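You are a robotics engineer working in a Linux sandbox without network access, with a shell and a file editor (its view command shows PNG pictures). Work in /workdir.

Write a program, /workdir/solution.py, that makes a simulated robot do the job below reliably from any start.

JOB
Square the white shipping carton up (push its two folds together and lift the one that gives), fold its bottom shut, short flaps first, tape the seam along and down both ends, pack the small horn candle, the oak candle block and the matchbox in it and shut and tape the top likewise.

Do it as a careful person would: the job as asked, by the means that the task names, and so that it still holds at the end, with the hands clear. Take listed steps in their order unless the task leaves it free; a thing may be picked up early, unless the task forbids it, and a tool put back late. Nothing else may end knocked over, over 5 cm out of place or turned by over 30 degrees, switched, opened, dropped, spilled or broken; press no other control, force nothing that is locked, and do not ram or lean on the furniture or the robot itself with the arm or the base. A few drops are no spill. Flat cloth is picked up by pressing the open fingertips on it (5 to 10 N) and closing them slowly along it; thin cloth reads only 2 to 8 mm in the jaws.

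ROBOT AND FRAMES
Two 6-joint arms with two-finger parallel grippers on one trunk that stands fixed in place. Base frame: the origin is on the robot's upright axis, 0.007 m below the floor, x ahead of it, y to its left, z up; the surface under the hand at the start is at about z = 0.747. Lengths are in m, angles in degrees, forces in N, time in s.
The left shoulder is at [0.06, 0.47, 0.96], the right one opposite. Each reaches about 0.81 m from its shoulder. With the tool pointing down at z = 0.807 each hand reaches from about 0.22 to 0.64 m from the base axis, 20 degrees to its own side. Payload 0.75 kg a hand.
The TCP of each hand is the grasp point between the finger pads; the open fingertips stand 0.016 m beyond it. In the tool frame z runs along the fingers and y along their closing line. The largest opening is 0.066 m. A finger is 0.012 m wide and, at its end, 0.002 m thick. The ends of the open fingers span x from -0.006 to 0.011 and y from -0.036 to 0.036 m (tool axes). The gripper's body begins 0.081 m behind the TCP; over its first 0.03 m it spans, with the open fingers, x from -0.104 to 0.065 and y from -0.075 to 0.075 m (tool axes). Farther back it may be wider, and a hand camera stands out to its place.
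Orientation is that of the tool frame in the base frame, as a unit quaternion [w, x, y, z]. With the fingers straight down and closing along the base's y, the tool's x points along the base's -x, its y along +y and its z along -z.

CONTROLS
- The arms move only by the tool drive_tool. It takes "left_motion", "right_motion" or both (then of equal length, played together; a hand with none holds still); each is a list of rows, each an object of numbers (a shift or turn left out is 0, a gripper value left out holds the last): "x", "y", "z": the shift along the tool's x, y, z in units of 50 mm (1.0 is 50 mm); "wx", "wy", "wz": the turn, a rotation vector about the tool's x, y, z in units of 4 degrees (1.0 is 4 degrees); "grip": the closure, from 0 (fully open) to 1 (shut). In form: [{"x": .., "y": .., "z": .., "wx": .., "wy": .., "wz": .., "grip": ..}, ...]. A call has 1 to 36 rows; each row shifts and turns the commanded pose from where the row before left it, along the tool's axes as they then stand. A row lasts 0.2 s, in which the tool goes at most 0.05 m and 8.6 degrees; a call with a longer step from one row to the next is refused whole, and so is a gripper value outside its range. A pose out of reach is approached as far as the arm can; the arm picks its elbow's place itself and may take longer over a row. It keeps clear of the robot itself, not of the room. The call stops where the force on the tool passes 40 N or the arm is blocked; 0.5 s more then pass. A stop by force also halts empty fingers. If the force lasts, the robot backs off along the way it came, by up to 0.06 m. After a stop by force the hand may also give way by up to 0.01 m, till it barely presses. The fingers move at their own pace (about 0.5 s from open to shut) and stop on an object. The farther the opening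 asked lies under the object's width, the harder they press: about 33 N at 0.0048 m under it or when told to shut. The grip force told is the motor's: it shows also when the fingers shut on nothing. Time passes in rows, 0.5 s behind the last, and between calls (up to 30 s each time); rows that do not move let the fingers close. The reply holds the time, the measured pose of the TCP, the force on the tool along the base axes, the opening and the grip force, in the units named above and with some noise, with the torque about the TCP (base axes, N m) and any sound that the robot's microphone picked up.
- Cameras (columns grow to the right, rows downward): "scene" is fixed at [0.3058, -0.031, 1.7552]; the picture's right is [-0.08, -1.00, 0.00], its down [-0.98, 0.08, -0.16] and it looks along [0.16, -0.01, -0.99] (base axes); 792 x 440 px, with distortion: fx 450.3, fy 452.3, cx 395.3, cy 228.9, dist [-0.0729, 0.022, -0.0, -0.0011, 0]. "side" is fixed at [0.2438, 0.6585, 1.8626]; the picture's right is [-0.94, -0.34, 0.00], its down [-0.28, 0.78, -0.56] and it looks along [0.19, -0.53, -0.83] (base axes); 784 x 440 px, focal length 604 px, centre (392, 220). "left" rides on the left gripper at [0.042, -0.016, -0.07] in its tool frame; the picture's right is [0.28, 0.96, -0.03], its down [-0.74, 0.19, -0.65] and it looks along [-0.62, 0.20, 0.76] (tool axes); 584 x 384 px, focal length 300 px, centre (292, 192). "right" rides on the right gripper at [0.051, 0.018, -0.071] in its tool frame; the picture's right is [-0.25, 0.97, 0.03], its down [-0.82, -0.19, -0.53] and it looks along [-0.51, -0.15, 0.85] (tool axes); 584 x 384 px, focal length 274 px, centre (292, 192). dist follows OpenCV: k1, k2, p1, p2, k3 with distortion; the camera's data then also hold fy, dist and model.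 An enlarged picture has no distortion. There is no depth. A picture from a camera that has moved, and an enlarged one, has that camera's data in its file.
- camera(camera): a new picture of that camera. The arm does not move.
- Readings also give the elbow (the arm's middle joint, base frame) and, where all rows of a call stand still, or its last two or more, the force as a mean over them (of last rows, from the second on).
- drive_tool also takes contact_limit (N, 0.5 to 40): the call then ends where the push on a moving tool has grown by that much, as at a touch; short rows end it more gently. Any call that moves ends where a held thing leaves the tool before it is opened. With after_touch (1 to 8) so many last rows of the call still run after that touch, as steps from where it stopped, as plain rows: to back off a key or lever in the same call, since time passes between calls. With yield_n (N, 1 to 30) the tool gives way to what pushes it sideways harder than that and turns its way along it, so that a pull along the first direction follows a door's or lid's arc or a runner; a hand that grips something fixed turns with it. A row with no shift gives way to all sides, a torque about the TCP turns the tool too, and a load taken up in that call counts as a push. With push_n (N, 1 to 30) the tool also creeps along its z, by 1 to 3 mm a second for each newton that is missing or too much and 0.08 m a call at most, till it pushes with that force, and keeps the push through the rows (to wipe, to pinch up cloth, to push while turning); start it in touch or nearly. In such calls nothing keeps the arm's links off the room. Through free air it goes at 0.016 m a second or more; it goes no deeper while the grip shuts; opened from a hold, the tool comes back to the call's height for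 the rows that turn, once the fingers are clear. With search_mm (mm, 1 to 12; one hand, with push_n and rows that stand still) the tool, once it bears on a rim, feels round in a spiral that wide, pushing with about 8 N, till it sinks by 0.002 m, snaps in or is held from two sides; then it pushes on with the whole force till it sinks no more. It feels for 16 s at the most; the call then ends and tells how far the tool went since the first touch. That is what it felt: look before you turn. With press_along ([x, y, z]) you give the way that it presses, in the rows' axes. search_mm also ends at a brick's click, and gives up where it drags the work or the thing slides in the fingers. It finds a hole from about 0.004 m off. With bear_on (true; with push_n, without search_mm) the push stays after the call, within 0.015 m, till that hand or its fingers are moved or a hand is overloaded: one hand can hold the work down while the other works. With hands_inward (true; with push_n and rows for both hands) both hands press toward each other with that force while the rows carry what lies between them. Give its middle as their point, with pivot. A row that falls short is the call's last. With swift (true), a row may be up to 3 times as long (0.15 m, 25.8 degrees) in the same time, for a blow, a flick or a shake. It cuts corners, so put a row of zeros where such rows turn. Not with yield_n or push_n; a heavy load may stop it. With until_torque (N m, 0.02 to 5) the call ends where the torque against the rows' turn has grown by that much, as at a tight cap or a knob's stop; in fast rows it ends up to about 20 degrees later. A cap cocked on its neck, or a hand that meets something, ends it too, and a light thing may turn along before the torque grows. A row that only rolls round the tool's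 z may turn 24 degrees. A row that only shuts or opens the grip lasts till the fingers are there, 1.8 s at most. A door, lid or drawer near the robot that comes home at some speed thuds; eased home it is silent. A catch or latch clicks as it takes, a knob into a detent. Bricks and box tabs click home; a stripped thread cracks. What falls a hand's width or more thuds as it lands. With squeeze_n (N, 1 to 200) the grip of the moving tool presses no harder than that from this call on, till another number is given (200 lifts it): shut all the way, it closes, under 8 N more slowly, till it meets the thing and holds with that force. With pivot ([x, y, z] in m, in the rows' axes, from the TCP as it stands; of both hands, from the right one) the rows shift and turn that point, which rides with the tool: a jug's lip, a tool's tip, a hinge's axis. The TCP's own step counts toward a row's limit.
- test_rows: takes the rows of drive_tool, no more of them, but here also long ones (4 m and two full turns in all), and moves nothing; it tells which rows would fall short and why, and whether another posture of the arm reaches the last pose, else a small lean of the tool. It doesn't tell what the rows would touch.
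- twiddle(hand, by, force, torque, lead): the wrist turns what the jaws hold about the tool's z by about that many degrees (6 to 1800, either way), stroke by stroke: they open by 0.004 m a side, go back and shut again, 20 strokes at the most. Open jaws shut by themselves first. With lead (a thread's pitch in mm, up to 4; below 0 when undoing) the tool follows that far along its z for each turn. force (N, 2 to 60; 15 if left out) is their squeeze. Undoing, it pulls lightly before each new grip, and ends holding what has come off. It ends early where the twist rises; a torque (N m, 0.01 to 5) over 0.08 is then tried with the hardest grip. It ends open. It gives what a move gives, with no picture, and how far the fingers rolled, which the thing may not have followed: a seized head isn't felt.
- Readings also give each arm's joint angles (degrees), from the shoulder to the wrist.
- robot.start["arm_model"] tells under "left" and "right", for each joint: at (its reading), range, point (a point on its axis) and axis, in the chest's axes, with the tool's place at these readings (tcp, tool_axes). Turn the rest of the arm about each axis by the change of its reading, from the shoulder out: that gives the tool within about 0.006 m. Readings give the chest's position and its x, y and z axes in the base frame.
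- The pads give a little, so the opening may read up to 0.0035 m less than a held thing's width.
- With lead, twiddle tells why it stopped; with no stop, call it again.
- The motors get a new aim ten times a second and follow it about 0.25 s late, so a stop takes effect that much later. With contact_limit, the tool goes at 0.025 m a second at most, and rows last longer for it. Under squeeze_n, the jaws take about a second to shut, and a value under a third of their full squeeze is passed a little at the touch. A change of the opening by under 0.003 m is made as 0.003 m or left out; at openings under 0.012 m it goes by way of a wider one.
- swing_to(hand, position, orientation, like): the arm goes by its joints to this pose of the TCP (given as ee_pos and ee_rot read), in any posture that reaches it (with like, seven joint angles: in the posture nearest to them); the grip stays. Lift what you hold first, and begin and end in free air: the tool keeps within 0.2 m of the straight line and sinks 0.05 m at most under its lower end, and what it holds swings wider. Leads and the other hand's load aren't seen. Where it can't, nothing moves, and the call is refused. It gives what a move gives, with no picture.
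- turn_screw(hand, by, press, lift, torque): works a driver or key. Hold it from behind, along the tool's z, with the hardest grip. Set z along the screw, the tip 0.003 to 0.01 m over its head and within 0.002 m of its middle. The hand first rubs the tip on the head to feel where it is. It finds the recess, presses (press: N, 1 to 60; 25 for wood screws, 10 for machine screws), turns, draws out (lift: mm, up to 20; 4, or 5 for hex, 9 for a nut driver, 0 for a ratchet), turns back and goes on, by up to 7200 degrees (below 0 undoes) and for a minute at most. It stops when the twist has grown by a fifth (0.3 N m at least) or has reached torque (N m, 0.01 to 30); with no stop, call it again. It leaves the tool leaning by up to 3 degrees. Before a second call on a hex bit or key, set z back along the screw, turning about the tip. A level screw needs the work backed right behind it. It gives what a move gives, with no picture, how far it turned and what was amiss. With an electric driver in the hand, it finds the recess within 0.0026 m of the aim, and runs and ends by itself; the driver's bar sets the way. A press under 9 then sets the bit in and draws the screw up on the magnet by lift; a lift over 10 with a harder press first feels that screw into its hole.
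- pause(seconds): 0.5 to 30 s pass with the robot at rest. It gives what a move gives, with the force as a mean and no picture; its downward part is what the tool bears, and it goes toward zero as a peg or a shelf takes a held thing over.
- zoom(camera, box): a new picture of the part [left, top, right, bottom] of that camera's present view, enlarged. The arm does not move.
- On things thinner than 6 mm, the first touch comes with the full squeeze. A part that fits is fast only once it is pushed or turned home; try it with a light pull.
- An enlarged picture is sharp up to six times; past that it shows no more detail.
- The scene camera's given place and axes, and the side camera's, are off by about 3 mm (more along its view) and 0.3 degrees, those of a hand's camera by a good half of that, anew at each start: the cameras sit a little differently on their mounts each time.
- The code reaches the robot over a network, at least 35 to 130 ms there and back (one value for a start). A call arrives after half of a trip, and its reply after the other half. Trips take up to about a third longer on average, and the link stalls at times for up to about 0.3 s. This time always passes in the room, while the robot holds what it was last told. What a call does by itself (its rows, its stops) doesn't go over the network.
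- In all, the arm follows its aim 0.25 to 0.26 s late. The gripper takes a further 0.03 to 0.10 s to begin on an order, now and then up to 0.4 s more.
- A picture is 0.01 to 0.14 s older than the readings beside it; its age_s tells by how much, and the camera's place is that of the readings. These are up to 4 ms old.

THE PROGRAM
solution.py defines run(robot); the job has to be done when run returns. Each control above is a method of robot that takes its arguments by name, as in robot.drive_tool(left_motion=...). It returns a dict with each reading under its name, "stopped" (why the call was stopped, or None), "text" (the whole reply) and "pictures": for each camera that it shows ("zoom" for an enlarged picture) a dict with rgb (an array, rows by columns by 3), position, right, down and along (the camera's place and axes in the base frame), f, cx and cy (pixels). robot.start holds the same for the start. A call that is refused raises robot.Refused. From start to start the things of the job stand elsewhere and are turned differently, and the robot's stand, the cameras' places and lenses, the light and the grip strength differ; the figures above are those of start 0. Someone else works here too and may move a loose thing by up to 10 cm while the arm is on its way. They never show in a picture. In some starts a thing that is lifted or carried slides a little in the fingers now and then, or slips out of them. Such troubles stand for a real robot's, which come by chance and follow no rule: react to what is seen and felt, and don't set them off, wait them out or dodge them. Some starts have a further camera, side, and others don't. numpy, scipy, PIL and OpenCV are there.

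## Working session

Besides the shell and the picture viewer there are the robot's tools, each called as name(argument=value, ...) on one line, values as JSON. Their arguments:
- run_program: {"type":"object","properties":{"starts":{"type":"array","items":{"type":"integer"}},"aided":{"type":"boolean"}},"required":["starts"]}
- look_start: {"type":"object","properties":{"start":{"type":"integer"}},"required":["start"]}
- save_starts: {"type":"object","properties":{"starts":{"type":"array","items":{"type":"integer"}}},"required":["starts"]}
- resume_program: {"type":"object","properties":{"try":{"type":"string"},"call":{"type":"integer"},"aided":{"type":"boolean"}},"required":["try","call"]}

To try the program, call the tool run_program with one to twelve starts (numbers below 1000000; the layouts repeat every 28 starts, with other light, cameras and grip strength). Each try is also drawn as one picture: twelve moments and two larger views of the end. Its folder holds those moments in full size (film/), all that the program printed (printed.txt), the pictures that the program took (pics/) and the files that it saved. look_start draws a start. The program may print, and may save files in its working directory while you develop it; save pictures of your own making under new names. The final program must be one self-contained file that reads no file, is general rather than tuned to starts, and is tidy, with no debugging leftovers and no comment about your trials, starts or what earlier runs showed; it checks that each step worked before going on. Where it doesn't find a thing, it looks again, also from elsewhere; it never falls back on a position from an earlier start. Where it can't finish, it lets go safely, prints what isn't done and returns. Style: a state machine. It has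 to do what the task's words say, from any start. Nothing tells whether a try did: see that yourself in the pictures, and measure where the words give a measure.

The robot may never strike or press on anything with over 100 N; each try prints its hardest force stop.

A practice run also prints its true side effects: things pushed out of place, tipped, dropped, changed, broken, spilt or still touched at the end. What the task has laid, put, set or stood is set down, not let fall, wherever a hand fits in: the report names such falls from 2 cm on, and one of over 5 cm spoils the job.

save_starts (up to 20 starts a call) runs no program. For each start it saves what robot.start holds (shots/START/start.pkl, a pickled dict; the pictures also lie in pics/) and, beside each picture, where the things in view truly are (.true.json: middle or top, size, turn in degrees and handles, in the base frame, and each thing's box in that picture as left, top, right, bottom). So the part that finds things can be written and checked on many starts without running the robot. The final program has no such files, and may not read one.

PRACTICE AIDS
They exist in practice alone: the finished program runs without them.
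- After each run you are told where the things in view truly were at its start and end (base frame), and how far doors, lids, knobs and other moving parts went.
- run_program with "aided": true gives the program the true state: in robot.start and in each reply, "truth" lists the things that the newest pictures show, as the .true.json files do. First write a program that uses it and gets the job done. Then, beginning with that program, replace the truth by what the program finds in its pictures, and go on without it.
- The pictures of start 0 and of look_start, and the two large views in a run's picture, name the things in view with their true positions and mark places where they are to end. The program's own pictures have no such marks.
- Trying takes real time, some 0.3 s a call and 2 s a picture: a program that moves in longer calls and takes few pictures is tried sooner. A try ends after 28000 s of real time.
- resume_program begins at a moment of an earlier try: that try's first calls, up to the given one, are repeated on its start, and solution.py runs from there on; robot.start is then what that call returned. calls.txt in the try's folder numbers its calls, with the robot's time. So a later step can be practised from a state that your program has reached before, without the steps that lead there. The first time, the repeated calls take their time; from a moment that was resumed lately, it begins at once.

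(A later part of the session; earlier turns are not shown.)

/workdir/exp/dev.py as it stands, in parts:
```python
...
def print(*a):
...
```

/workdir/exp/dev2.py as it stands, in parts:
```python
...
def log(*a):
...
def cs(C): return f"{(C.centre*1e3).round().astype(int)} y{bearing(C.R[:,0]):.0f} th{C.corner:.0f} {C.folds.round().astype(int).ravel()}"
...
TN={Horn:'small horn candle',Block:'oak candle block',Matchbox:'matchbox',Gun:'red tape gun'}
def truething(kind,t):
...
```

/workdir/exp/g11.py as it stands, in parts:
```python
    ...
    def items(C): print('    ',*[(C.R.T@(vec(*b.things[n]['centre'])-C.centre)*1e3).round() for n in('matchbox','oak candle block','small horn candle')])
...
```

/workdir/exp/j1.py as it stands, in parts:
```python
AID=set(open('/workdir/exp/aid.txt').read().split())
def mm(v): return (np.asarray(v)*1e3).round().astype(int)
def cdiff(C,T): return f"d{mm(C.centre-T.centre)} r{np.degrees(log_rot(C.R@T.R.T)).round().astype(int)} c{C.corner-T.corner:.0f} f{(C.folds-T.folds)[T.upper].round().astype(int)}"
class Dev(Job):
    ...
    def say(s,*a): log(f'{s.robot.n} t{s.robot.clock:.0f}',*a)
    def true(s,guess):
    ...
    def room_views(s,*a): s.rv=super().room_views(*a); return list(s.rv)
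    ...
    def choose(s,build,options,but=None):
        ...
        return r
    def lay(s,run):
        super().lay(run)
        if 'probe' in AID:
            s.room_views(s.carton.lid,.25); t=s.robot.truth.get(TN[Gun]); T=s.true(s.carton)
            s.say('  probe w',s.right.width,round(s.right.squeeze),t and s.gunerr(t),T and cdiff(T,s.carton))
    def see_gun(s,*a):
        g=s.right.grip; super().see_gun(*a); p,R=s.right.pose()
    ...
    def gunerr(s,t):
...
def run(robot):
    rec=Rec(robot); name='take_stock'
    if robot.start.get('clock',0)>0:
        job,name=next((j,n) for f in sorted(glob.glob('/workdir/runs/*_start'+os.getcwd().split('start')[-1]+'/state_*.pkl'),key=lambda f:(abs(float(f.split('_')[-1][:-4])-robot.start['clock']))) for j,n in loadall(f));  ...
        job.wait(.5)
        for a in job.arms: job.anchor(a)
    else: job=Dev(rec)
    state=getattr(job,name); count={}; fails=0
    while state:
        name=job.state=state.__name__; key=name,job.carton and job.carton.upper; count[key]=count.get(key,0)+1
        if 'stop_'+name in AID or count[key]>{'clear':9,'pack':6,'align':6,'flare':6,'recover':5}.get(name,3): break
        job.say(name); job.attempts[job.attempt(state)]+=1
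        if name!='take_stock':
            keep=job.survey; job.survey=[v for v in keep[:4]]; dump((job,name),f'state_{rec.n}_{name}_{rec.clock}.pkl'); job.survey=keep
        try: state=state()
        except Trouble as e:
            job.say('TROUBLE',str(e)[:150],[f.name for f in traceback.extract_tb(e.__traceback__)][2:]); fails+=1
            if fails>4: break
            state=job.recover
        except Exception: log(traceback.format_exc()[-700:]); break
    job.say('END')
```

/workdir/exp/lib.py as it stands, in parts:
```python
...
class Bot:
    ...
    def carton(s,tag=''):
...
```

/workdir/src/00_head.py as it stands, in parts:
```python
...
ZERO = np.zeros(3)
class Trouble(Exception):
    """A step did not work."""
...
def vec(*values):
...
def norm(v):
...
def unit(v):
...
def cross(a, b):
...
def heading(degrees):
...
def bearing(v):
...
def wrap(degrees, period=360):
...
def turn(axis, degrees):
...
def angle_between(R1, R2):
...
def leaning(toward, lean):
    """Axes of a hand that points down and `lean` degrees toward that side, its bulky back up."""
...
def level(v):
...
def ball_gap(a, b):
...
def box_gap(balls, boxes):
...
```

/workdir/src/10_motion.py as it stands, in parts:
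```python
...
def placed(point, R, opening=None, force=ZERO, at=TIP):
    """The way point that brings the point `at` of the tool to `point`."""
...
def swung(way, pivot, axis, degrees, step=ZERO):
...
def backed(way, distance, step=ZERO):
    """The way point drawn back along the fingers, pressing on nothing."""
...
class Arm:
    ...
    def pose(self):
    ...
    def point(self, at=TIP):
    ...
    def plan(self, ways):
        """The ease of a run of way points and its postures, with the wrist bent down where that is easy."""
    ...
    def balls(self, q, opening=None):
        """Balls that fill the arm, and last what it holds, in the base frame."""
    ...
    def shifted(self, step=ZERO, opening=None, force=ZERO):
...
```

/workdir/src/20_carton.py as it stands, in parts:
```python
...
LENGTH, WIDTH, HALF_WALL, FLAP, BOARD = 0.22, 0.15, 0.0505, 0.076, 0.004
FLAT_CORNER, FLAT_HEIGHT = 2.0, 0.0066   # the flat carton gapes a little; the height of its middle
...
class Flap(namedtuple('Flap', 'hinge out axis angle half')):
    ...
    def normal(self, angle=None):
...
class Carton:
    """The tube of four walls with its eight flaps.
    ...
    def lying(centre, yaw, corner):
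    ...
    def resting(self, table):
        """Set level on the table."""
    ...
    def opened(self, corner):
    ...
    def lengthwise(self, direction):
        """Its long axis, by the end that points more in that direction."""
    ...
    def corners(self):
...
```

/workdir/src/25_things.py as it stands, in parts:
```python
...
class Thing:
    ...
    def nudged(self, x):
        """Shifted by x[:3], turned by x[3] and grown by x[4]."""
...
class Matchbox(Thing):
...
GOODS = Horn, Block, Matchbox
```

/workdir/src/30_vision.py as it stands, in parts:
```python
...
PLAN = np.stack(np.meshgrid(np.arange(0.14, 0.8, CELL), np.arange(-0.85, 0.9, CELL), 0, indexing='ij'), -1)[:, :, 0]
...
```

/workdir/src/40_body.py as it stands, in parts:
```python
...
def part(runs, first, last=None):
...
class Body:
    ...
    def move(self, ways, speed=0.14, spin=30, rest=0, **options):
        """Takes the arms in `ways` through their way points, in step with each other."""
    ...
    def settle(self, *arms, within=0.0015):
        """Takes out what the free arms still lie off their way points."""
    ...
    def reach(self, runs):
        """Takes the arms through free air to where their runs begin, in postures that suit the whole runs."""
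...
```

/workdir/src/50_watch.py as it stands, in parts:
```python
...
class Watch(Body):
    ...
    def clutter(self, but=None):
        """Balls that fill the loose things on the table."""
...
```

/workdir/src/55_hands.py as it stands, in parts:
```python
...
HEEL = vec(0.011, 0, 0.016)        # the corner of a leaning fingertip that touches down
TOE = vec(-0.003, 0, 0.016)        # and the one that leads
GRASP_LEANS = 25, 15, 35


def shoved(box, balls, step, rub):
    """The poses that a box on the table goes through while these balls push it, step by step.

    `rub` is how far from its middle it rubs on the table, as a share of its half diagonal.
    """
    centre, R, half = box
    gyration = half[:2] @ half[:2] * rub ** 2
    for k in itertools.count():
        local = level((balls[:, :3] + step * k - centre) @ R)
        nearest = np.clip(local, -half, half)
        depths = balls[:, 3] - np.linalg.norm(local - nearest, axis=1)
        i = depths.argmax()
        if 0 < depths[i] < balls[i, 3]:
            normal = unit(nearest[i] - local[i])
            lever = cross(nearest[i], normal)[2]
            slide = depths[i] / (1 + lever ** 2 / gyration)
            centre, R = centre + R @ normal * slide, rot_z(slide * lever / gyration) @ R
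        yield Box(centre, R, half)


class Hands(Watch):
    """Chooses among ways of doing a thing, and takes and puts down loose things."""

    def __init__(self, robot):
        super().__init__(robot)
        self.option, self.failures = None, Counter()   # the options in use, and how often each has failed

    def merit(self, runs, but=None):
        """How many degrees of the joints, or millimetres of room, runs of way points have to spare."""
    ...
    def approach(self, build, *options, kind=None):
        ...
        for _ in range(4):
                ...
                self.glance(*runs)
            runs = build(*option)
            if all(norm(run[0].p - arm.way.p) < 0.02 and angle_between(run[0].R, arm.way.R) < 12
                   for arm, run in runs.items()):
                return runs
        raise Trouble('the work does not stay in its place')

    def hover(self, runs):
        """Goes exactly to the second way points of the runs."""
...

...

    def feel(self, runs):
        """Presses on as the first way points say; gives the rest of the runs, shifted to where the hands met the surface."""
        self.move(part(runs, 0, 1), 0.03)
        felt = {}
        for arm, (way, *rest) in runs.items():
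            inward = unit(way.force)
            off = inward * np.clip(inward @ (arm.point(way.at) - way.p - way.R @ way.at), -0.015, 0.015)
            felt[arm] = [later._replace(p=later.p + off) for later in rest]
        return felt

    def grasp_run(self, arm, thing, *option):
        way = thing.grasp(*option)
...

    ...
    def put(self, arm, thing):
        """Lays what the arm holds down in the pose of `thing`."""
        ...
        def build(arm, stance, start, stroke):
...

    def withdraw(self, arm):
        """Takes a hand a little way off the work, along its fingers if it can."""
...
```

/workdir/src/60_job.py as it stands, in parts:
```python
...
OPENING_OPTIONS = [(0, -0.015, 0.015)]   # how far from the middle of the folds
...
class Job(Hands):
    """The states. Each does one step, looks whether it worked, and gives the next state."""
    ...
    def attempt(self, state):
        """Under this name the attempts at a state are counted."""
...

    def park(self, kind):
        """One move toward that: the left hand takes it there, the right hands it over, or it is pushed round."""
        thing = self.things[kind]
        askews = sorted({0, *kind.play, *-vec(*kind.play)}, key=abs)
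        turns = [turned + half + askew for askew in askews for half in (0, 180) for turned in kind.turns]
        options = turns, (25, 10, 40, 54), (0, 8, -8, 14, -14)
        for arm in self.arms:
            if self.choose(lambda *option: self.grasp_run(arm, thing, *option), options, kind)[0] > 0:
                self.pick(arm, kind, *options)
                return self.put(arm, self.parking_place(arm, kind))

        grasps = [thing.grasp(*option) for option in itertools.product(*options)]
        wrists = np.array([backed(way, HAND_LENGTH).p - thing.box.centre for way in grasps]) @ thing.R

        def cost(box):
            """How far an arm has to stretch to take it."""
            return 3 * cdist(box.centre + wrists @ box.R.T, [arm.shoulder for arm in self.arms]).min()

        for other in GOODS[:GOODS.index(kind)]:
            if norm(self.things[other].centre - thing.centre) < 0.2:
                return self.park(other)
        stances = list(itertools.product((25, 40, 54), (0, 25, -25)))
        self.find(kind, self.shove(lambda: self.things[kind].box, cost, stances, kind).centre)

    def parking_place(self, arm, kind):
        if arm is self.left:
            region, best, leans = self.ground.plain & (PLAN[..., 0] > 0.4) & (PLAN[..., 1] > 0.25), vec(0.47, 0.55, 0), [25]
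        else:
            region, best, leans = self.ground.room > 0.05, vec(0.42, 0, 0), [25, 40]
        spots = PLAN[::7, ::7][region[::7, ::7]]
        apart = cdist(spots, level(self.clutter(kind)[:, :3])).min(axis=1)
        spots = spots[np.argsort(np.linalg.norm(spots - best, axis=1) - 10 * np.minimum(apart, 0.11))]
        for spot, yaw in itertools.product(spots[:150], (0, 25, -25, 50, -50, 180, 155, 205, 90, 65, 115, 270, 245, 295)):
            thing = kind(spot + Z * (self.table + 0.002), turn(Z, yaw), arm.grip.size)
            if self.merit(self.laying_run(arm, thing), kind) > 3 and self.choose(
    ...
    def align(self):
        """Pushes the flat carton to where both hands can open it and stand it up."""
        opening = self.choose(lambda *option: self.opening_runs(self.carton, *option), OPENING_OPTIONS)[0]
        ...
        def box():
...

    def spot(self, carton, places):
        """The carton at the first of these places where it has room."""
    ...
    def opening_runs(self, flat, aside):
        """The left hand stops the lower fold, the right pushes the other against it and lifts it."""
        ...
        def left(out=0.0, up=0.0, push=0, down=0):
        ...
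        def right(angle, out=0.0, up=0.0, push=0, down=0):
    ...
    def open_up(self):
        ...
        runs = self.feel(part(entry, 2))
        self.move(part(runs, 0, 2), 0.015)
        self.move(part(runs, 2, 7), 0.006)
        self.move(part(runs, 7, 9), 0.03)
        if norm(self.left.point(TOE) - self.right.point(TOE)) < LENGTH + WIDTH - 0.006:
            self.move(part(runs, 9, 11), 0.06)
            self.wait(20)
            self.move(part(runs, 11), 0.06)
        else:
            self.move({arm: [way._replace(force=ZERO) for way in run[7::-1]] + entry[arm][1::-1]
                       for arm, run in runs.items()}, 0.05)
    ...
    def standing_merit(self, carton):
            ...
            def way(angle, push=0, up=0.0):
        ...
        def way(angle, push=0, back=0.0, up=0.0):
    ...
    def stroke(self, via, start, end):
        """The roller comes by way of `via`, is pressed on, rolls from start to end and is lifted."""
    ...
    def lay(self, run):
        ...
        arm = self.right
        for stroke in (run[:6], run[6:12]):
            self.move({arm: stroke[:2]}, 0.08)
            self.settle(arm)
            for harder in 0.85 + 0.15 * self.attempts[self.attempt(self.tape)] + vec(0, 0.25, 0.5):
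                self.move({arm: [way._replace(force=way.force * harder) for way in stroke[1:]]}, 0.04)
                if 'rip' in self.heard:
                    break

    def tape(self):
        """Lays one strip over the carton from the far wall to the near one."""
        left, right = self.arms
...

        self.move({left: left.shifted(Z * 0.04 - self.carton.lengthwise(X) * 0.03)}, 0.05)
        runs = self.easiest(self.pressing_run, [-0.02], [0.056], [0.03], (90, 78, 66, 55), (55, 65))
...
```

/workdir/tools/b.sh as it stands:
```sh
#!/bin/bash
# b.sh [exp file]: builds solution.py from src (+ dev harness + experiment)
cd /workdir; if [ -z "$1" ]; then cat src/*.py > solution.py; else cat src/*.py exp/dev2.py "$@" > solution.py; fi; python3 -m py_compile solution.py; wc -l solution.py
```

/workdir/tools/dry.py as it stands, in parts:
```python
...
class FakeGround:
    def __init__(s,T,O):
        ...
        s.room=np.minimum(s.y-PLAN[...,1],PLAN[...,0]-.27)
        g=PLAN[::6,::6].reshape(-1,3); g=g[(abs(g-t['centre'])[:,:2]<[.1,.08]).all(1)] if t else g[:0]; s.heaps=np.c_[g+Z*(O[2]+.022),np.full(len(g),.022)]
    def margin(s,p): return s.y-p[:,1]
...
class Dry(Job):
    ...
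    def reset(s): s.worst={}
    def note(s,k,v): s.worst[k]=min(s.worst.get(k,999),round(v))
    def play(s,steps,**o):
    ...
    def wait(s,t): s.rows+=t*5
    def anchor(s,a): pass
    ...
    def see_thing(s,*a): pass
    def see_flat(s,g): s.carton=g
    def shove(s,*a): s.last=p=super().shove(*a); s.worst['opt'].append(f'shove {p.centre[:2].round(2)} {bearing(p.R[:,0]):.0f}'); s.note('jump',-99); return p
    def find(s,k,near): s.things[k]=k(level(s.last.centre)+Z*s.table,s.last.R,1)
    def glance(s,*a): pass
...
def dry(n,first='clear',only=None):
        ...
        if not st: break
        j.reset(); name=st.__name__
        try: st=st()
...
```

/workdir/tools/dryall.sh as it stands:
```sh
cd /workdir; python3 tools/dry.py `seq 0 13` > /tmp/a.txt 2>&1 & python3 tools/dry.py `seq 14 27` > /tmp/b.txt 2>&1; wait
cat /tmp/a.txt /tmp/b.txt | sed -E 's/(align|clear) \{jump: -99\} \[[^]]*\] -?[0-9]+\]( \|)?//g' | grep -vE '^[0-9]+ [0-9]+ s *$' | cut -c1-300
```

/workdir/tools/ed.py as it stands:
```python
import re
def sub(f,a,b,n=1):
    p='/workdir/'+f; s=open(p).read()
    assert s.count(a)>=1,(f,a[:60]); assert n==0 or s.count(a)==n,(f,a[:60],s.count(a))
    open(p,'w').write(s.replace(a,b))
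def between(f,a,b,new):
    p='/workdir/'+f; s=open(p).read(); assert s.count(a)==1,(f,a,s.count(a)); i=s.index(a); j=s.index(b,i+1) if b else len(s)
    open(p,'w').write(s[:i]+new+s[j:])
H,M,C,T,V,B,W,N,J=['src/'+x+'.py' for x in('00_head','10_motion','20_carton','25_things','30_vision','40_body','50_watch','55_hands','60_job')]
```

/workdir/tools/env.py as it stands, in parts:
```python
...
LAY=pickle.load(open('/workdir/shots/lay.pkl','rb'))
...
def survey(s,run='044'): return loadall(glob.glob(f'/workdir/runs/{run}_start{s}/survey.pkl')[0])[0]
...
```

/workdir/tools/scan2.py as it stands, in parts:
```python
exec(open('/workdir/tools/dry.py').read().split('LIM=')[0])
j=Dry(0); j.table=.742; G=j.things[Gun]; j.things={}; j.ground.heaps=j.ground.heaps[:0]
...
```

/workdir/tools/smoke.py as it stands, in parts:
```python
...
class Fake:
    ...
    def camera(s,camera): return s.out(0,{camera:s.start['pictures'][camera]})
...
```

```bash
cd /workdir && python3 - <<'E'
exec(open('tools/ed.py').read())
between(N,"    def feel(","    def grasp_run(",'''    def feel(self, runs):
        """Presses on as the first way points say; gives the runs, shifted to where the hands met the surface."""
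        self.move(part(runs, 0, 1), 0.03)
        felt = {}
        for arm, run in runs.items():
            p, R, _, force, at = run[0]
            off = unit(force) * np.clip(unit(force) @ (arm.point(at) - p - R @ at), -0.015, 0.015)
            felt[arm] = [way._replace(p=way.p + off) for way in run]
        return felt

''')
sub(J,'''        self.move(part(runs, 0, 2), 0.015)
        self.move(part(runs, 2, 7), 0.006)
        self.move(part(runs, 7, 9), 0.03)''','''        self.move(part(runs, 0, 3), 0.015)
        self.move(part(runs, 3, 8), 0.006)
        self.move(part(runs, 8, 10), 0.03)''')
sub(J,'''part(runs, 9, 11), 0.06)
            self.wait(20)
            self.move(part(runs, 11), 0.06)''','''part(runs, 10, 12), 0.06)
            self.wait(20)
            self.move(part(runs, 12), 0.06)''')
sub(J,"run[7::-1]","run[8::-1]")
between(J,"        for stroke in (run[:6], run[6:12]):","    def tape(",'''        for stroke in (run[:6], run[6:12]):
            self.move({arm: stroke[:2]}, 0.08)
            self.settle(arm)
            for harder in 0.85 + 0.15 * self.attempts[self.attempt(self.tape)] + vec(0, 0.25, 0.5):
                self.move({arm: stroke[1:3]}, 0.04)
                self.move(self.feel({arm: [way._replace(force=way.force * harder) for way in stroke[3:]]}), 0.04)
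                if 'rip' in self.heard:
                    break

''')
sub(J,"self.move({left: left.shifted(Z * 0.04 - self.carton.lengthwise(X) * 0.03)}, 0.05)","self.move({left: [left.shifted(), left.shifted(Z * 0.025), left.shifted(Z * 0.04 - self.carton.lengthwise(X) * 0.03)]}, 0.05)")
sub('exp/j1.py','''    def lay(s,run):
        super().lay(run)
        if 'probe' in AID:
            s.room_views(s.carton.lid,.25); t=s.robot.truth.get(TN[Gun]); T=s.true(s.carton)
            s.say('  probe w',s.right.width,round(s.right.squeeze),t and s.gunerr(t),T and cdiff(T,s.carton))
''','''    def play(s,*a,**k):
        super().play(*a,**k)
        if 'probe' in AID and s.state=='tape' and s.left.busy and s.robot.truth:
            s.robot.camera(camera='scene'); t=s.robot.truth.get(TN[Gun]); T=s.true(s.carton); P=getattr(s,'probed',None) or s.carton; s.probed=T or P
            if T and norm(level(T.centre-P.centre))>.002 or s.right.width>.0226: s.say('  probe w',s.right.width,t and s.gunerr(t),T and cdiff(T,s.carton))
        else: s.probed=None
    def feel(s,runs):
        f=super().feel(runs); o=[round(1e3*(f[a][0].p-runs[a][0].p)@unit(runs[a][0].force),1) for a in runs]
        if max(map(abs,o))>2.5: s.say('  felt',o)
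        return f
''')
E
cat > tools/shovetest.py <<'E'
src=open('/workdir/tools/dry.py').read().split("LIM=")[0]; exec(src)
rng=np.random.default_rng(1)
class Done(Exception): pass
class S(Dry):
    def pick(s,arm,kind,*o): raise Done(arm.name+str(s.choose(lambda *x:s.grasp_run(arm,s.things[kind],*x),o,kind)))
    def approach(s,build,kind=None): s.runs=build(); return s.runs
    def descend(s,*a): pass
    def shove(s,*a): s.last=Job.shove(s,*a); return s.last
    def find(s,k,near):
        (arm,run),=s.runs.items(); b=s.things[k].box; B=arm.balls(arm.plan([run[2]])[1][0],0.)
        B=B[B[:,2]-B[:,3]/2<b.centre[2]+b.half[2]]; B[:,:2]+=rng.normal(size=2)*.002; d=run[3].p-run[2].p; n=int(norm(d)/.001)
        p=next(itertools.islice(shoved(b,B,d/n,s.rub),n,None)); s.things[k]=k(level(p.centre)+Z*s.table,p.R,s.things[k].size)
        z=run[2].R[:,2]; s.out.append(f"{arm.name[0]} lean{np.degrees(np.arccos(-z[2])):.0f} az{wrap(bearing(z)-bearing(b.centre-arm.shoulder)):.0f} {((run[2].p+run[2].R@HEEL-b.centre)@b.R*1e3)[:2].round()}>{(d@b.R*1e3)[:2].round()} plan{s.st(s.last)} got{s.st(p)}")
    def st(s,p):
        a=min(s.arms,key=lambda a:norm(a.shoulder-p.centre)); r=level(p.centre-a.shoulder); return f"({norm(r):.3f},{wrap(bearing(p.R[:,0])-bearing(r),180):.0f})"
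for arg in sys.argv[1:]:
    n,rub,*d=map(float,arg.split(',')); j=S(int(n)); j.rub=rub; j.out=[]; j.things={k:j.things[k] for k in(Gun,Matchbox)}
    if d: j.things[Matchbox]=j.things[Matchbox].nudged(vec(d[0]/1e3,d[1]/1e3,0,0,0))
    j.out.append(j.st(j.things[Matchbox])); t=time.time()
    try:
        for _ in range(5): j.park(Matchbox)
    except (Done,Trouble) as e: j.out.append(type(e).__name__+' '+str(e)[:50].replace('np.float64',''))
    print(arg,round(time.time()-t),' | '.join(j.out))
E
python3 tools/shovetest.py 8,1.2 18,1.2 19,1.2 27,1.2 8,1.2,-9,-49 23,1.2 13,1.2
```

```text
Traceback (most recent call last):
  File "/workdir/tools/shovetest.py", line 21, in <module>
    for _ in range(5): j.park(Matchbox)
                       ~~~~~~^^^^^^^^^^
  File "/workdir/src/60_job.py", line 99, in park
    if norm(self.things[other].centre - thing.centre) < 0.2:
            ~~~~~~~~~~~^^^^^^^
KeyError: <class '__main__.Horn'>
```

```bash
cd /workdir && python3 - <<'E'
exec(open('tools/ed.py').read())
sub(J,"if norm(self.things[other].centre - thing.centre) < 0.2:","if other in self.things and norm(self.things[other].centre - thing.centre) < 0.2:")
E
python3 tools/shovetest.py 8,1.2 18,1.2 19,1.2 27,1.2 8,1.2,-9,-49 23,1.2 13,1.2; for r in runs/04[67]_start*; do grep -l "refind Match" $r/log.txt; done
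```

```text
8,1.2 1 (0.678,81) | l lean40 az-31 [-71.  21.]>[99. -0.] plan(0.706,48) got(0.707,48) | Done left(4.243138296890347, ((-23.0), 54, -1
18,1.2 1 (0.667,83) | l lean40 az-31 [-71.  21.]>[99. -0.] plan(0.692,51) got(0.693,53) | Done left(5, ((-23.0), 40, -14))
19,1.2 2 (0.695,84) | l lean54 az19 [-71.  -0.]>[96. 26.] plan(0.713,57) got(0.714,58) | l lean54 az21 [-71.  21.]>[45. -0.] plan(0.721,51) got(0.722,51) | Done left(0.7467257310989713, ((-23.0), 54, -
27,1.2 1 (0.692,-83) | r lean40 az19 [-73.  22.]>[ 96. -26.] plan(0.697,79) got(0.698,79) | Done left(4.267811804128366, (180, 40, 8))
8,1.2,-9,-49 1 (0.691,85) | l lean40 az-31 [-71.  21.]>[99. -0.] plan(0.714,53) got(0.716,52) | Done left(1.4220007997365902, ((-23.0), 54, -
23,1.2 0 (0.699,62) | Done left(3.1762355712407033, ((-23.0), 40, -
13,1.2 0 (0.658,-75) | Done right(5, (203, 25, 14))
runs/047_start120/log.txtgrep: runs/046_start100/log.txt: No such file or directory
grep: runs/046_start101/log.txt: No such file or directory
grep: runs/046_start115/log.txt: No such file or directory
grep: runs/046_start117/log.txt: No such file or directory
grep: runs/046_start120/log.txt: No such file or directory
```

```bash
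cd /workdir && cat > /tmp/t.py <<'E'
src=open('/workdir/tools/dry.py').read().split("LIM=")[0]; exec(src)
for n,d in ((8,ZERO),(8,vec(-.009,-.049,0)),(19,ZERO),(18,ZERO),(27,ZERO)):
    j=Dry(n); j.things={k:j.things[k] for k in(Gun,Matchbox)}; M=j.things[Matchbox]=j.things[Matchbox].nudged(vec(*d,0,0)); box=M.box; print('==',n,box.centre,bearing(box.R[:,0]),'flat gap',box_gap(M.balls,j.carton.boxes).round(3))
    res=[]
    for arm in j.arms:
      for lean,az,roll in itertools.product((25,40,54),range(-60,61,15),(0,)):
        for sx,sy in itertools.product((-.07,-.052,.052,.07),np.arange(-.03,.031,.0075)):
            pt=level(box.centre+box.R@vec(sx,sy,0))+Z*j.table; t=heading(bearing(pt-arm.shoulder)+az); w=placed(pt,turn(t,roll)@leaning(t,lean),0,at=HEEL)
            e,path=arm.plan([w])
            if e<-4: continue
            B=arm.balls(path[0],0.)
            if box_gap(B,[box])<.005: continue
            B=B[B[:,2]-B[:,3]/2<box.centre[2]+box.half[2]]
            for a in (-30,-15,0,15,30):
                step=box.R@heading(a+(180 if sx>0 else 0))*.003
                for k,p in itertools.islice(enumerate(shoved(box,B,step,1.2)),15,31,15):
                    r=level(p.centre-arm.shoulder); ask=wrap(bearing(p.R[:,0])-bearing(r),180)
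                    res.append((round(norm(r)+.0025*abs(ask),3),arm.name,lean,az,round(sx*1e3),round(sy*1e3),a,k*3,round(norm(r),3),round(ask),round(e),round(j.merit({arm:[w,backed(w,0,step*k)]},Matchbox)),round(1e3*box_gap(Matchbox(level(p.centre)+Z*j.table,p.R).balls,j.carton.boxes))))
    res.sort()
    for r in res[:3]+[r for r in res if r[-2]>-4 and r[-1]>10][:3]: print(*r)
E
python3 /tmp/t.py
```

```text
Traceback (most recent call last):
  File "/tmp/t.py", line 3, in <module>
    j=Dry(n); j.things={k:j.things[k] for k in(Gun,Matchbox)}; M=j.things[Matchbox]=j.things[Matchbox].nudged(vec(*d,0,0)); box=M.box; print('==',n,box.centre,bearing(box.R[:,0]),'flat gap',box_gap(M.balls,j.carton.boxes).round(3))
                                                                                                                                                                                              ^^^^^^^^^^^^^^^^^^^^^^^^^^^^^^^^^^^^^
AttributeError: 'float' object has no attribute 'round'
```

```bash
cd /workdir && sed -i 's/box_gap(M.balls,j.carton.boxes).round(3)/round(box_gap(M.balls,j.carton.boxes),3)/' /tmp/t.py && python3 /tmp/t.py
```

```text
== 8 [0.685 0.206 0.746] 58.00000000000001 flat gap 0.131
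0.825 left 54 45 -52 22 0 90 0.707 47 1 1 191
0.826 left 54 15 -52 22 0 90 0.707 48 8 1 192
0.826 left 54 30 -52 22 0 90 0.707 47 6 6 191
0.825 left 54 45 -52 22 0 90 0.707 47 1 1 191
0.826 left 54 15 -52 22 0 90 0.707 48 8 1 192
0.826 left 54 30 -52 22 0 90 0.707 47 6 6 191
== 8 [0.676 0.157 0.746] 58.00000000000001 flat gap 0.084
0.844 left 54 30 -52 22 0 90 0.715 51 4 4 148
0.846 left 54 15 -52 15 0 90 0.718 51 6 -1 152
0.847 left 40 30 -52 22 0 90 0.717 52 3 3 150
0.844 left 54 30 -52 22 0 90 0.715 51 4 4 148
0.846 left 54 15 -52 15 0 90 0.718 51 6 -1 152
0.847 left 40 30 -52 22 0 90 0.717 52 3 3 150
== 19 [0.661  0.121  0.7475] 54.0 flat gap 0.062
0.847 left 54 30 -52 22 0 90 0.72 51 3 3 128
0.85 left 40 30 -52 22 0 90 0.722 51 2 2 130
0.85 left 54 15 -52 15 0 90 0.723 51 6 -1 132
0.847 left 54 30 -52 22 0 90 0.72 51 3 3 128
0.85 left 40 30 -52 22 0 90 0.722 51 2 2 130
0.85 left 54 15 -52 15 0 90 0.723 51 6 -1 132
== 18 [0.648  0.156  0.7455] 55.0 flat gap 0.08
0.816 left 54 45 -52 22 0 90 0.693 49 2 2 143
0.817 left 54 30 -52 22 0 90 0.693 50 8 8 143
0.818 left 40 45 -52 22 0 90 0.694 50 3 3 145
0.816 left 54 45 -52 22 0 90 0.693 49 2 2 143
0.817 left 54 30 -52 22 0 90 0.693 50 8 8 143
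0.818 left 40 45 -52 22 0 90 0.694 50 3 3 145
== 27 [ 0.618  -0.061   0.7565] 133.0 flat gap 0.021
0.774 left 54 -15 52 -30 0 90 0.773 0 -2 -90 14
0.774 left 54 -15 70 -30 0 90 0.773 0 2 -90 14
0.775 left 54 -15 52 -30 0 45 0.773 -1 -2 -90 15
0.846 right 54 -45 52 22 0 90 0.718 -51 -2 -2 11
0.846 right 54 -30 52 22 0 90 0.718 -51 5 -1 11
0.847 right 54 -15 52 22 0 90 0.72 -51 7 -2 12
```

```bash
cd /workdir && python3 - <<'E'
exec(open('tools/ed.py').read())
sub('exp/j1.py','''        for a in job.arms: job.anchor(a)
''','''        for a in job.arms: job.anchor(a)
        for k,v in dict(option=None,failures=Counter(),lost={},cleared=False).items(): job.__dict__.setdefault(k,v)
        for x in AID:
            if x.startswith('x_'):
                try: exec(open(f'/workdir/exp/{x[2:]}.py').read(),dict(globals(),job=job,rec=rec))
                except Exception: log(traceback.format_exc()[-700:])
                return
''')
E
cat > exp/drag.py <<'E'
a=job.left
def truth():
    rec.camera(camera='left'); return truething(Matchbox,rec.truth['matchbox']).nudged(vec(*job.off,0,0))
M=job.things[Matchbox]
for lean,op,F,d in ((45,0,5,-.03),(45,.025,5,-.03),(30,0,5,-.03),(45,0,12,-.03),(54,.025,8,.03),(54,0,8,.03)):
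    t=unit(level(M.centre-a.shoulder)); w=placed(M.at(Z*22)-t*d/3,leaning(t,lean),op,-Z*F,HEEL)
    run=[backed(w,0,Z*.07),backed(w,0,Z*.015),w,w._replace(p=w.p+t*d),backed(w,0,t*d),backed(w,0,t*d+Z*.07)]
    if a.plan(run)[0]<-8: log('skip',lean); continue
    job.reach({a:run}); job.hover({a:run}); r=job.feel({a:run[2:]}); job.move(r,.025)
    N=truth(); log(lean,op,F,d,'moved',mm(vec((N.centre-M.centre)@t,cross(t,N.centre-M.centre)[2])),round(bearing(N.R[:,0])-bearing(M.R[:,0]))); M=N
E
echo "carton x_drag" > exp/aid.txt; tools/b.sh exp/j1.py; python3 tools/smoke.py 3
```

```text
2338 solution.py
75 lines
657 t1038   felt [np.float64(15.0)]
660 t1044   felt [np.float64(15.0)]
677 t1076  see [405 -85 798] y-40 th88 [90 90 90 90 90 90 90 90] 0.90/300 
677 t1076 finish
679 t1081 END
```

resume_program(try="051_start120", call=88, aided=true)

```text
start 120: the program ran to its end; ended at 229 s after 41 calls; force stops 0; side effects: none; picture: runs/052_start120/film.png
truly, at the start (base frame, m): white shipping carton middle [0.45, -0.018, 0.737], turned -100.0 degrees; small horn candle middle [0.33, 0.202, 0.748], turned 118.0 degrees; white shipping carton inside top [0.406, -0.01, 0.814], turned -100.0 degrees; oak candle block middle [0.478, 0.188, 0.753], turned -82.0 degrees; matchbox middle [0.685, 0.206, 0.746], turned 58.0 degrees; white shipping carton left bottom flap middle [0.373, 0.031, 0.743], turned to 0.0 degrees (shut 90.0, open 0.0); folded blue t-shirt middle [0.4, 0.404, 0.766], turned -88.0 degrees; white shipping carton left wall middle [0.456, 0.016, 0.743], turned to 2.0 degrees (shut 90.0, open 0.0); white shipping carton front bottom flap middle [0.363, -0.002, 0.737], turned to 0.0 degrees (shut 90.0, open 0.0);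 folded blue t-shirt middle [0.41, 0.408, 0.745], turned -90.0 degrees; white shipping carton back bottom flap middle [0.336, -0.15, 0.746], turned to 0.0 degrees (shut 90.0, open 0.0); white shipping carton left top flap middle [0.54, 0.002, 0.743], turned to 0.0 degrees (shut 90.0, open 0.0); white shipping carton back wall middle [0.424, -0.166, 0.746], turned to 178.0 degrees (shut 90.0, open 0.0); white shipping carton front top flap middle [0.538, -0.034, 0.737], turned to 0.0 degrees (shut 90.0, open 0.0); white shipping carton back top flap middle [0.511, -0.181, 0.746], turned to 0.0 degrees (shut 90.0, open 0.0); blue t-shirt middle [0.677, 0.4, 0.767], its own corners (two of the hem, then the upper outer ends) [[0.756, 0.406, 0.737], [0.684, 0.396, 0.736], [0.626, 0.497, 0.736], [0.733, 0.324, 0.736]], the middle of its top edge [0.593, 0.421, 0.74], 20% lying open
truly, at the end (base frame, m): white shipping carton middle [0.45, -0.018, 0.737], turned -100.0 degrees; small horn candle middle [0.459, 0.636, 0.748], turned 88.0 degrees; white shipping carton inside top [0.406, -0.01, 0.814], turned -100.0 degrees; oak candle block middle [0.644, 0.614, 0.753], turned -91.0 degrees; matchbox middle [0.614, 0.182, 0.746], turned 61.0 degrees; white shipping carton left top flap middle [0.54, 0.002, 0.743], turned to 0.0 degrees (shut 90.0, open 0.0); red tape gun middle [0.442, -0.39, 0.764], turned 54.0 degrees; blue t-shirt middle [0.677, 0.4, 0.767], its own corners (two of the hem, then the upper outer ends) [[0.756, 0.406, 0.737], [0.684, 0.396, 0.736], [0.626, 0.497, 0.736], [0.733, 0.324, 0.736]], the middle of its top edge [0.593, 0.421, 0.74], 20% lying open; white shipping carton front top flap middle [0.538, -0.034, 0.737], turned to 0.0 degrees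 (shut 90.0, open 0.0); white shipping carton left wall middle [0.456, 0.016, 0.743], turned to 2.0 degrees (shut 90.0, open 0.0); white shipping carton back wall middle [0.424, -0.166, 0.746], turned to 178.0 degrees (shut 90.0, open 0.0); white shipping carton back top flap middle [0.511, -0.181, 0.746], turned to 0.0 degrees (shut 90.0, open 0.0); white shipping carton back bottom flap middle [0.336, -0.15, 0.746], turned to 0.0 degrees (shut 90.0, open 0.0); white shipping carton left bottom flap middle [0.373, 0.031, 0.743], turned to 0.0 degrees (shut 90.0, open 0.0); carton leaflet middle [0.75, -0.113, 0.868], turned -79.0 degrees; folded blue t-shirt middle [0.4, 0.404, 0.766], turned -88.0 degrees
truly, parts that move: white shipping carton left bottom flap turns from 90 (shut) to 0 (open) degrees: 0 at the start, 0 to 0 on the way, 0 at the end; white shipping carton left wall turns from 90 (shut) to 0 (open) degrees: 2 at the start, 2 to 2 on the way, 2 at the end; white shipping carton front bottom flap turns from 90 (shut) to 0 (open) degrees: 0 at the start, 0 to 0 on the way, 0 at the end; white shipping carton back bottom flap turns from 90 (shut) to 0 (open) degrees: 0 at the start, 0 to 0 on the way, 0 at the end; white shipping carton left top flap turns from 90 (shut) to 0 (open) degrees: 0 at the start, 0 to 0 on the way, 0 at the end; white shipping carton back wall turns from 90 (shut) to 0 (open) degrees: 178 at the start, 178 to 178 on the way, 178 at the end; white shipping carton front top flap turns from 90 (shut) to 0 (open) degrees: 0 at the start, 0 to 0 on the way, 0 at the end; white shipping carton back top flap turns from 90 (shut) to 0 (open) degrees: 0 at the start, 0 to 0 on the way, 0 at the end
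```

```bash
cd /workdir && cat $(ls -d runs/052*)/log.txt | cut -c1-200
```

```text
12 t182   felt [np.float64(7.0)]
45 0 5 -0.03 moved [ -1 -55] 0
18 t192   felt [np.float64(2.7)]
45 0.025 5 -0.03 moved [-27   1] 1
30 0 5 -0.03 moved [-25   1] 0
skip 45
32 t214   felt [np.float64(2.9)]
54 0.025 8 0.03 moved [-2  0] 2
39 t224   felt [np.float64(2.7)]
54 0 8 0.03 moved [0 0] 0
```

```bash
cd /workdir && cp src/55_hands.py exp/old_55_hands.py && cp src/60_job.py exp/old_60_job.py && python3 - <<'E'
exec(open('tools/ed.py').read())
between(N,"def shoved(","class Hands(","")
between(N,"    def shove(","    def withdraw(",'''    def dragging_run(self, arm, point, opening, slide, lean, aside):
        """The fingertips press on a point of a thing and go with it as it slides: (its middle, a turn, a step)."""
        way = placed(point, leaning(heading(bearing(point - arm.shoulder) + aside * arm.sign), lean), opening, -Z * 6, HEEL)
        middle, turned, step = slide
        slid = [swung(way, middle, Z, turned * t, step * t) for t in (0, 0.5, 1)]
        return {arm: [backed(way, 0, Z * 0.085), backed(way, 0, Z * 0.025), *slid, backed(slid[2], 0), backed(slid[2], 0, Z * 0.085)]}

    def drag(self, build, *options, kind=None):
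        runs = self.approach(build, *options, kind=kind)
        self.move(part(runs, 0, 2), 0.06)
        self.move(self.feel(part(runs, 2)), 0.035)

''')
between(N,"            runs = build(*option)\n            if all(","        raise Trouble('the work does not stay",'''            if self.arrived(build(*option), 0):
                if not kind:
                    return build(*option)
                self.hover(build(*option))
                self.see_thing(kind, *runs)
                if self.arrived(build(*option), 1):
                    return {arm: run[1:2] + run[1:] for arm, run in build(*option).items()}
''')
sub(N,'''    def hover(self''','''    def arrived(self, runs, index):
        return all(norm(run[index].p - arm.way.p) < 0.02 and angle_between(run[index].R, arm.way.R) < 12
                   for arm, run in runs.items())

    def hover(self''')
sub(N,"GRASP_LEANS = 25, 15, 35\n","GRASP_LEANS = 25, 15, 35\nDRAGGING_OPTIONS = [(30, 20, 38, 45), (0, 20, -20, 40)]   # the hand's lean, and its turn from the line to its shoulder\n")
between(J,"    def park(","    def parking_place(",'''    def park(self, kind):
        """One move toward that: the left hand takes it there, the right hands it over, or it is drawn nearer."""
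        thing = self.things[kind]
        askews = sorted({0, *kind.play, *-vec(*kind.play)}, key=abs)
        turns = [turned + half + askew for askew in askews for half in (0, 180) for turned in kind.turns]
        options = turns, (25, 10, 40, 54), (0, 8, -8, 14, -14)

        def takers(pose):
            return (arm for arm in self.arms
                    if self.choose(lambda *option: self.grasp_run(arm, pose, *option), options, kind)[0] > 0)

        for arm in takers(thing):
            self.pick(arm, kind, *options)
            return self.put(arm, self.parking_place(arm, kind))
        for other in GOODS[:GOODS.index(kind)]:
            if other in self.things and norm(self.things[other].centre - thing.centre) < 0.2:
                return self.park(other)

        def build(arm, *stance):
            centre, _, half = self.things[kind].box
            return self.dragging_run(arm, centre + Z * half[2], thing.width - 0.012, (centre, turned, step), *stance)

        for turned, length, toward in itertools.product((0, 30, -30), (0.07, 0.1, 0.13), range(75, 300, 15)):
            step = heading(toward) * length
            poses = [thing.nudged(vec(*step, turned, 0) * t) for t in (0.3, 0.7, 1)]
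            swept = np.vstack([pose.balls for pose in poses])
            if (min(ball_gap(swept, self.clutter(kind)), box_gap(swept, self.carton.boxes)) > 0
                    and self.choose(build, [self.arms] + DRAGGING_OPTIONS, kind)[0] > -3
                    and all(any(takers(pose)) for pose in poses[1:])):
                self.drag(build, self.arms, *DRAGGING_OPTIONS, kind=kind)
                return self.find(kind, poses[2].centre)
        raise Trouble('the %s is out of reach' % kind.name)

''')
between(J,'''        """Pushes the flat carton''',"    def spot(",'''        """Slides the flat carton to where both hands can open it and stand it up."""
        opening = self.choose(lambda *option: self.opening_runs(self.carton, *option), OPENING_OPTIONS)[0]
        if min(opening, self.standing_merit(self.carton.opened(22).resting(self.table))) > 1:
            return self.open_up

        def cost(pose):
            return (np.hypot(norm(level(pose.centre - vec(0.465, -0.12, 0))), 0.003 * wrap(bearing(pose.R[:, 0]) + 90))
                    + 4 * max(0, 0.06 - box_gap(self.clutter(), pose.boxes)))

        goal = min((Carton.lying(vec(x, y, self.table + FLAT_HEIGHT), yaw, FLAT_CORNER) for x in (0.445, 0.465)
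                    for y in np.arange(-0.18, 0, 0.015) for yaw in (-100, -90, -80)), key=cost)
        if self.attempts[self.attempt(self.align)] > 1 and np.abs(level(goal.corners() - self.carton.corners())[:2]).max() < 0.015:
            return self.open_up

        def build(*stance):
            u, fold = unit(level(self.carton.R[:, 0])), level(self.carton.corners()[0])
            middle = fold + u * (LENGTH + WIDTH) / 2 + Z * (self.table + 0.01)
            slide = middle, np.clip(wrap(bearing(goal.R[:, 0]) - bearing(u)), -45, 45), level(goal.centre - middle)
            return {arm: self.dragging_run(arm, middle + self.carton.lengthwise(-Y) * 0.13 * arm.sign, 0.03, slide, *stance)[arm]
                    for arm in self.arms}

        self.drag(build, *DRAGGING_OPTIONS)
        self.see_flat(goal)
        return self.align

''')
sub('tools/dry.py','''    def shove(s,*a): s.last=p=super().shove(*a); s.worst['opt'].append(f'shove {p.centre[:2].round(2)} {bearing(p.R[:,0]):.0f}'); s.note('jump',-99); return p
    def find(s,k,near): s.things[k]=k(level(s.last.centre)+Z*s.table,s.last.R,1)''','''    def dragging_run(s,*a): s.last=a[3]; return super().dragging_run(*a)
    def drag(s,*a,**k): super().drag(*a,**k); s.worst['opt'].append(f'drag {s.last[2][:2].round(2)} {s.last[1]:.0f}'); s.note('jump',-99)
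    def find(s,k,near): s.things[k]=s.things[k].nudged(vec(*s.last[2],s.last[1],0))''')
sub('tools/dry.py',"j.reset(); name=st.__name__","j.reset(); name=st.__name__; j.attempts[j.attempt(st)]+=1")
sub('tools/dry.py',"<[.1,.08]).all(1)] if t else g[:0]; s.heaps=np.c_[g+Z*(O[2]+.022),np.full(len(g),.022)]","<[.112,.094]).all(1)] if t else g[:0]; s.heaps=np.c_[g+Z*(O[2]+.025),np.full(len(g),.02)]")
sub('tools/dry.py',"g=PLAN[::6,::6]","g=PLAN[::5,::5]")
E
rm tools/shovetest.py; time bash tools/dryall.sh 2>&1 | cut -c1-420
```

```text
5 95 s align FAIL the work is out of reach [(-90, 30, 0)] L150
10 65 s align FAIL the work is out of reach [(-90, 30, 0)] L150
17 66 s align FAIL the work is out of reach [(-90, 30, 0)] L150
27 93 s  align FAIL the work is out of reach [(-90, 30, 0)] L150
real	1m2.227s
user	2m2.741s
sys	0m0.265s
```

```bash
cd /workdir && cat tools/dryall.sh; python3 - <<'E'
exec(open('/workdir/tools/env.py').read())
print([(n,*((O+u*.185)[:2]*100).round().astype(int).tolist(),round(bearing(u))) for n in range(28) for O,u,a in [LAY[n]['flat']]])
E
python3 tools/dry.py 8 | cut -c1-900; python3 tools/dry.py 27 | cut -c1-900;  python3 tools/dry.py 4 | cut -c1-2900
```

```text
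cd /workdir; python3 tools/dry.py `seq 0 13` > /tmp/a.txt 2>&1 & python3 tools/dry.py `seq 14 27` > /tmp/b.txt 2>&1; wait
cat /tmp/a.txt /tmp/b.txt | sed -E 's/(align|clear) \{jump: -99\} \[[^]]*\] -?[0-9]+\]( \|)?//g' | grep -vE '^[0-9]+ [0-9]+ s *$' | cut -c1-300
[(0, 46, -14, -90), (1, 35, -19, -93), (2, 46, -5, -88), (3, 43, -16, -67), (4, 35, -25, -96), (5, 41, -29, -108), (6, 45, -24, -80), (7, 39, -16, -64), (8, 44, -9, -100), (9, 44, -15, -102), (10, 54, -23, -86), (11, 39, -14, -86), (12, 33, -23, -99), (13, 44, -18, -73), (14, 39, -14, -106), (15, 40, -22, -72), (16, 42, -12, -86), (17, 47, -17, 7), (18, 43, -11, -93), (19, 49, -14, -78), (20, 40, -14, -98), (21, 44, -17, -71), (22, 45, -4, -120), (23, 50, -16, -69), (24, 41, -17, -93), (25, 47, -13, -80), (26, 40, -22, -89), (27, 49, -28, -104)]
8 810 s clear {} [(5, -8, 25, 0)] | clear {} [(5, 0, 25, 0)] | clear {jump: -99} [(5, left, 38, 0), drag [0.02 0.07] 0] | clear {} [(2, np.float64(-23.0), 40, -14)] | clear {}  | align {}  | open_up {} [(5, 0)] | stand_up {} [(3, 25, 0)] | square {} [(5, 0)] | fold_short {} [(5,)] | fold_long {} [(5, right, 1, 1, 0), (5, 28, -20)] | tape {} [(5, 0, 38), (5, 48, 0), (5, -0.04, 0, 0.066, 12, 42), (5, -0.02, 0.056, 0.03, 78, 65), (5, -74, -20, 58)] | turn_over {} [(5, 30, 28, 0.42, -20)] | flare {} [(4, 0.03, 0)] | flare {} [(5, right, 1, 1, 24), (5, 0, 0)] | flare {}  | pack {} [(5, -8, 25)] | pack {} [(5, 0, 25)] | pack {} [(5, 0, 25)] | pack {}  | fold_short {} [(5,)] | fold_long {} [(5, right, 1, 1, 12), (5, 28, -20)] | tape {} [(5, 0, 38), (5, 48, 0), (5, -0.04, 0, 0.066, 12, 42), (5, -0.02, 0.056, 0.03, 78, 55), (5, -62, -20, 58)] | finish {} 
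27 93 s clear {} [(5, -8, 25, 0)] | clear {} [(5, 270, 40, 0)] | clear {jump: -99} [(0, right, 45, 0), drag [-0.02  0.07] 0] | clear {} [(4, 190, 54, 14)] | clear {}  | align FAIL the work is out of reach [(-90, 30, 0)] L150
4 841 s clear {} [(5, -8, 25, 0)] | clear {} [(4, 270, 25, -8)] | clear {} [(5, 180, 25, 0)] | clear {} [(5, 0, 25, 0)] | clear {}  | align {jump: -99} [(5, 38, 20), drag [0.11 0.11] 6] | align {}  | open_up {} [(2, -0.015)] | stand_up {} [(5, 25, 0)] | square {} [(5, 8)] | fold_short {} [(5,)] | fold_long {} [(5, right, 1, 1, 0), (5, 28, -20)] | tape {} [(5, -10, 38), (5, 48, 0), (5, -0.04, 0, 0.066, 12, 42), (5, -0.02, 0.056, 0.03, 78, 65), (5, -74, -20, 58)] | turn_over {} [(3, 47, 28, 0.42, -20)] | flare {} [(5, 0.03, 0)] | flare {} [(5, right, 1, 1, 24), (5, 0, 0)] | flare {}  | pack {} [(4, -8, 25)] | pack {} [(5, 0, 15)] | pack {} [(5, 0, 25)] | pack {}  | fold_short {} [(5,)] | fold_long {} [(5, right, 1, 1, 12), (5, 28, -20)] | tape {} [(5, 0, 38), (5, 48, 0), (5, -0.04, 0, 0.066, 12, 42), (5, -0.02, 0.056, 0.03, 78, 55), (5, -66, -20, 48)] | finish {} 
```

```bash
cd /workdir && python3 - <<'E'
exec(open('tools/ed.py').read())
between(J,"        def build(*stance):\n            u, fold","        self.see_flat(goal)",'''        def build(across, share, *stance):
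            u, fold = unit(level(self.carton.R[:, 0])), level(self.carton.corners()[0])
            middle = fold + u * (LENGTH + WIDTH) / 2 + Z * (self.table + 0.01)
            slide = middle, wrap(bearing(goal.R[:, 0]) - bearing(u)) * share, level(goal.centre - middle) * share
            corner = min((u * 0.15 * i + cross(Z, u) * across * k for i in (1, -1) for k in (1, -1)),
                         key=lambda offset: norm(middle + offset - self.left.shoulder))
            return {arm: self.dragging_run(arm, middle - corner * arm.sign, 0.02, slide, *stance)[arm] for arm in self.arms}

        self.drag(build, (0.03, 0.1), (1, 0.5, 0.25), *DRAGGING_OPTIONS)
''')
E
python3 - <<'E'
exec(open('/workdir/tools/env.py').read())
b=survey(17)[0]; print(cs(b.carton))
E
for n in 5 10 17 27; do python3 tools/dry.py $n | grep -oE "(align|open_up|stand_up|turn_over|[a-z_]+ FAIL)[^|]*" | tr '\n' '|'; echo; done
```

```text
[ 465 -168  746] y7 th2 [0 0 0 0 0 0 0 0]
align {jump: -99} [(5, 0.1, 1, 38, -20), drag [0.06 0.14] 18] |align {}  |open_up {} [(2, -0.015)] |stand_up {} [(5, 25, 0)] |turn_over {} [(-1, 47, 28, 0.42, -20)] |
align {jump: -99} [(5, 0.1, 0.5, 38, -20), drag [-0.04  0.06] -2] |align {}  |open_up {} [(5, 0)] |stand_up {} [(5, 25, 0)] |turn_over {} [(5, 30, 28, 0.42, -20)] |
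align {jump: -99} [(5, 0.03, 0.25, 38, 0), drag [-0.    0.02] -24] |align {}  |open_up {} [(5, 0)] |stand_up {} [(5, 25, 0)] |turn_over {} [(5, 30, 28, 0.42, -20)] |
align {jump: -99} [(4, 0.1, 1, 45, -20), drag [-0.03  0.16] 14] |align {}  |open_up {} [(5, 0)] |stand_up {} [(5, 25, 0)] |turn_over {} [(5, 30, 28, 0.42, -20)] |
```

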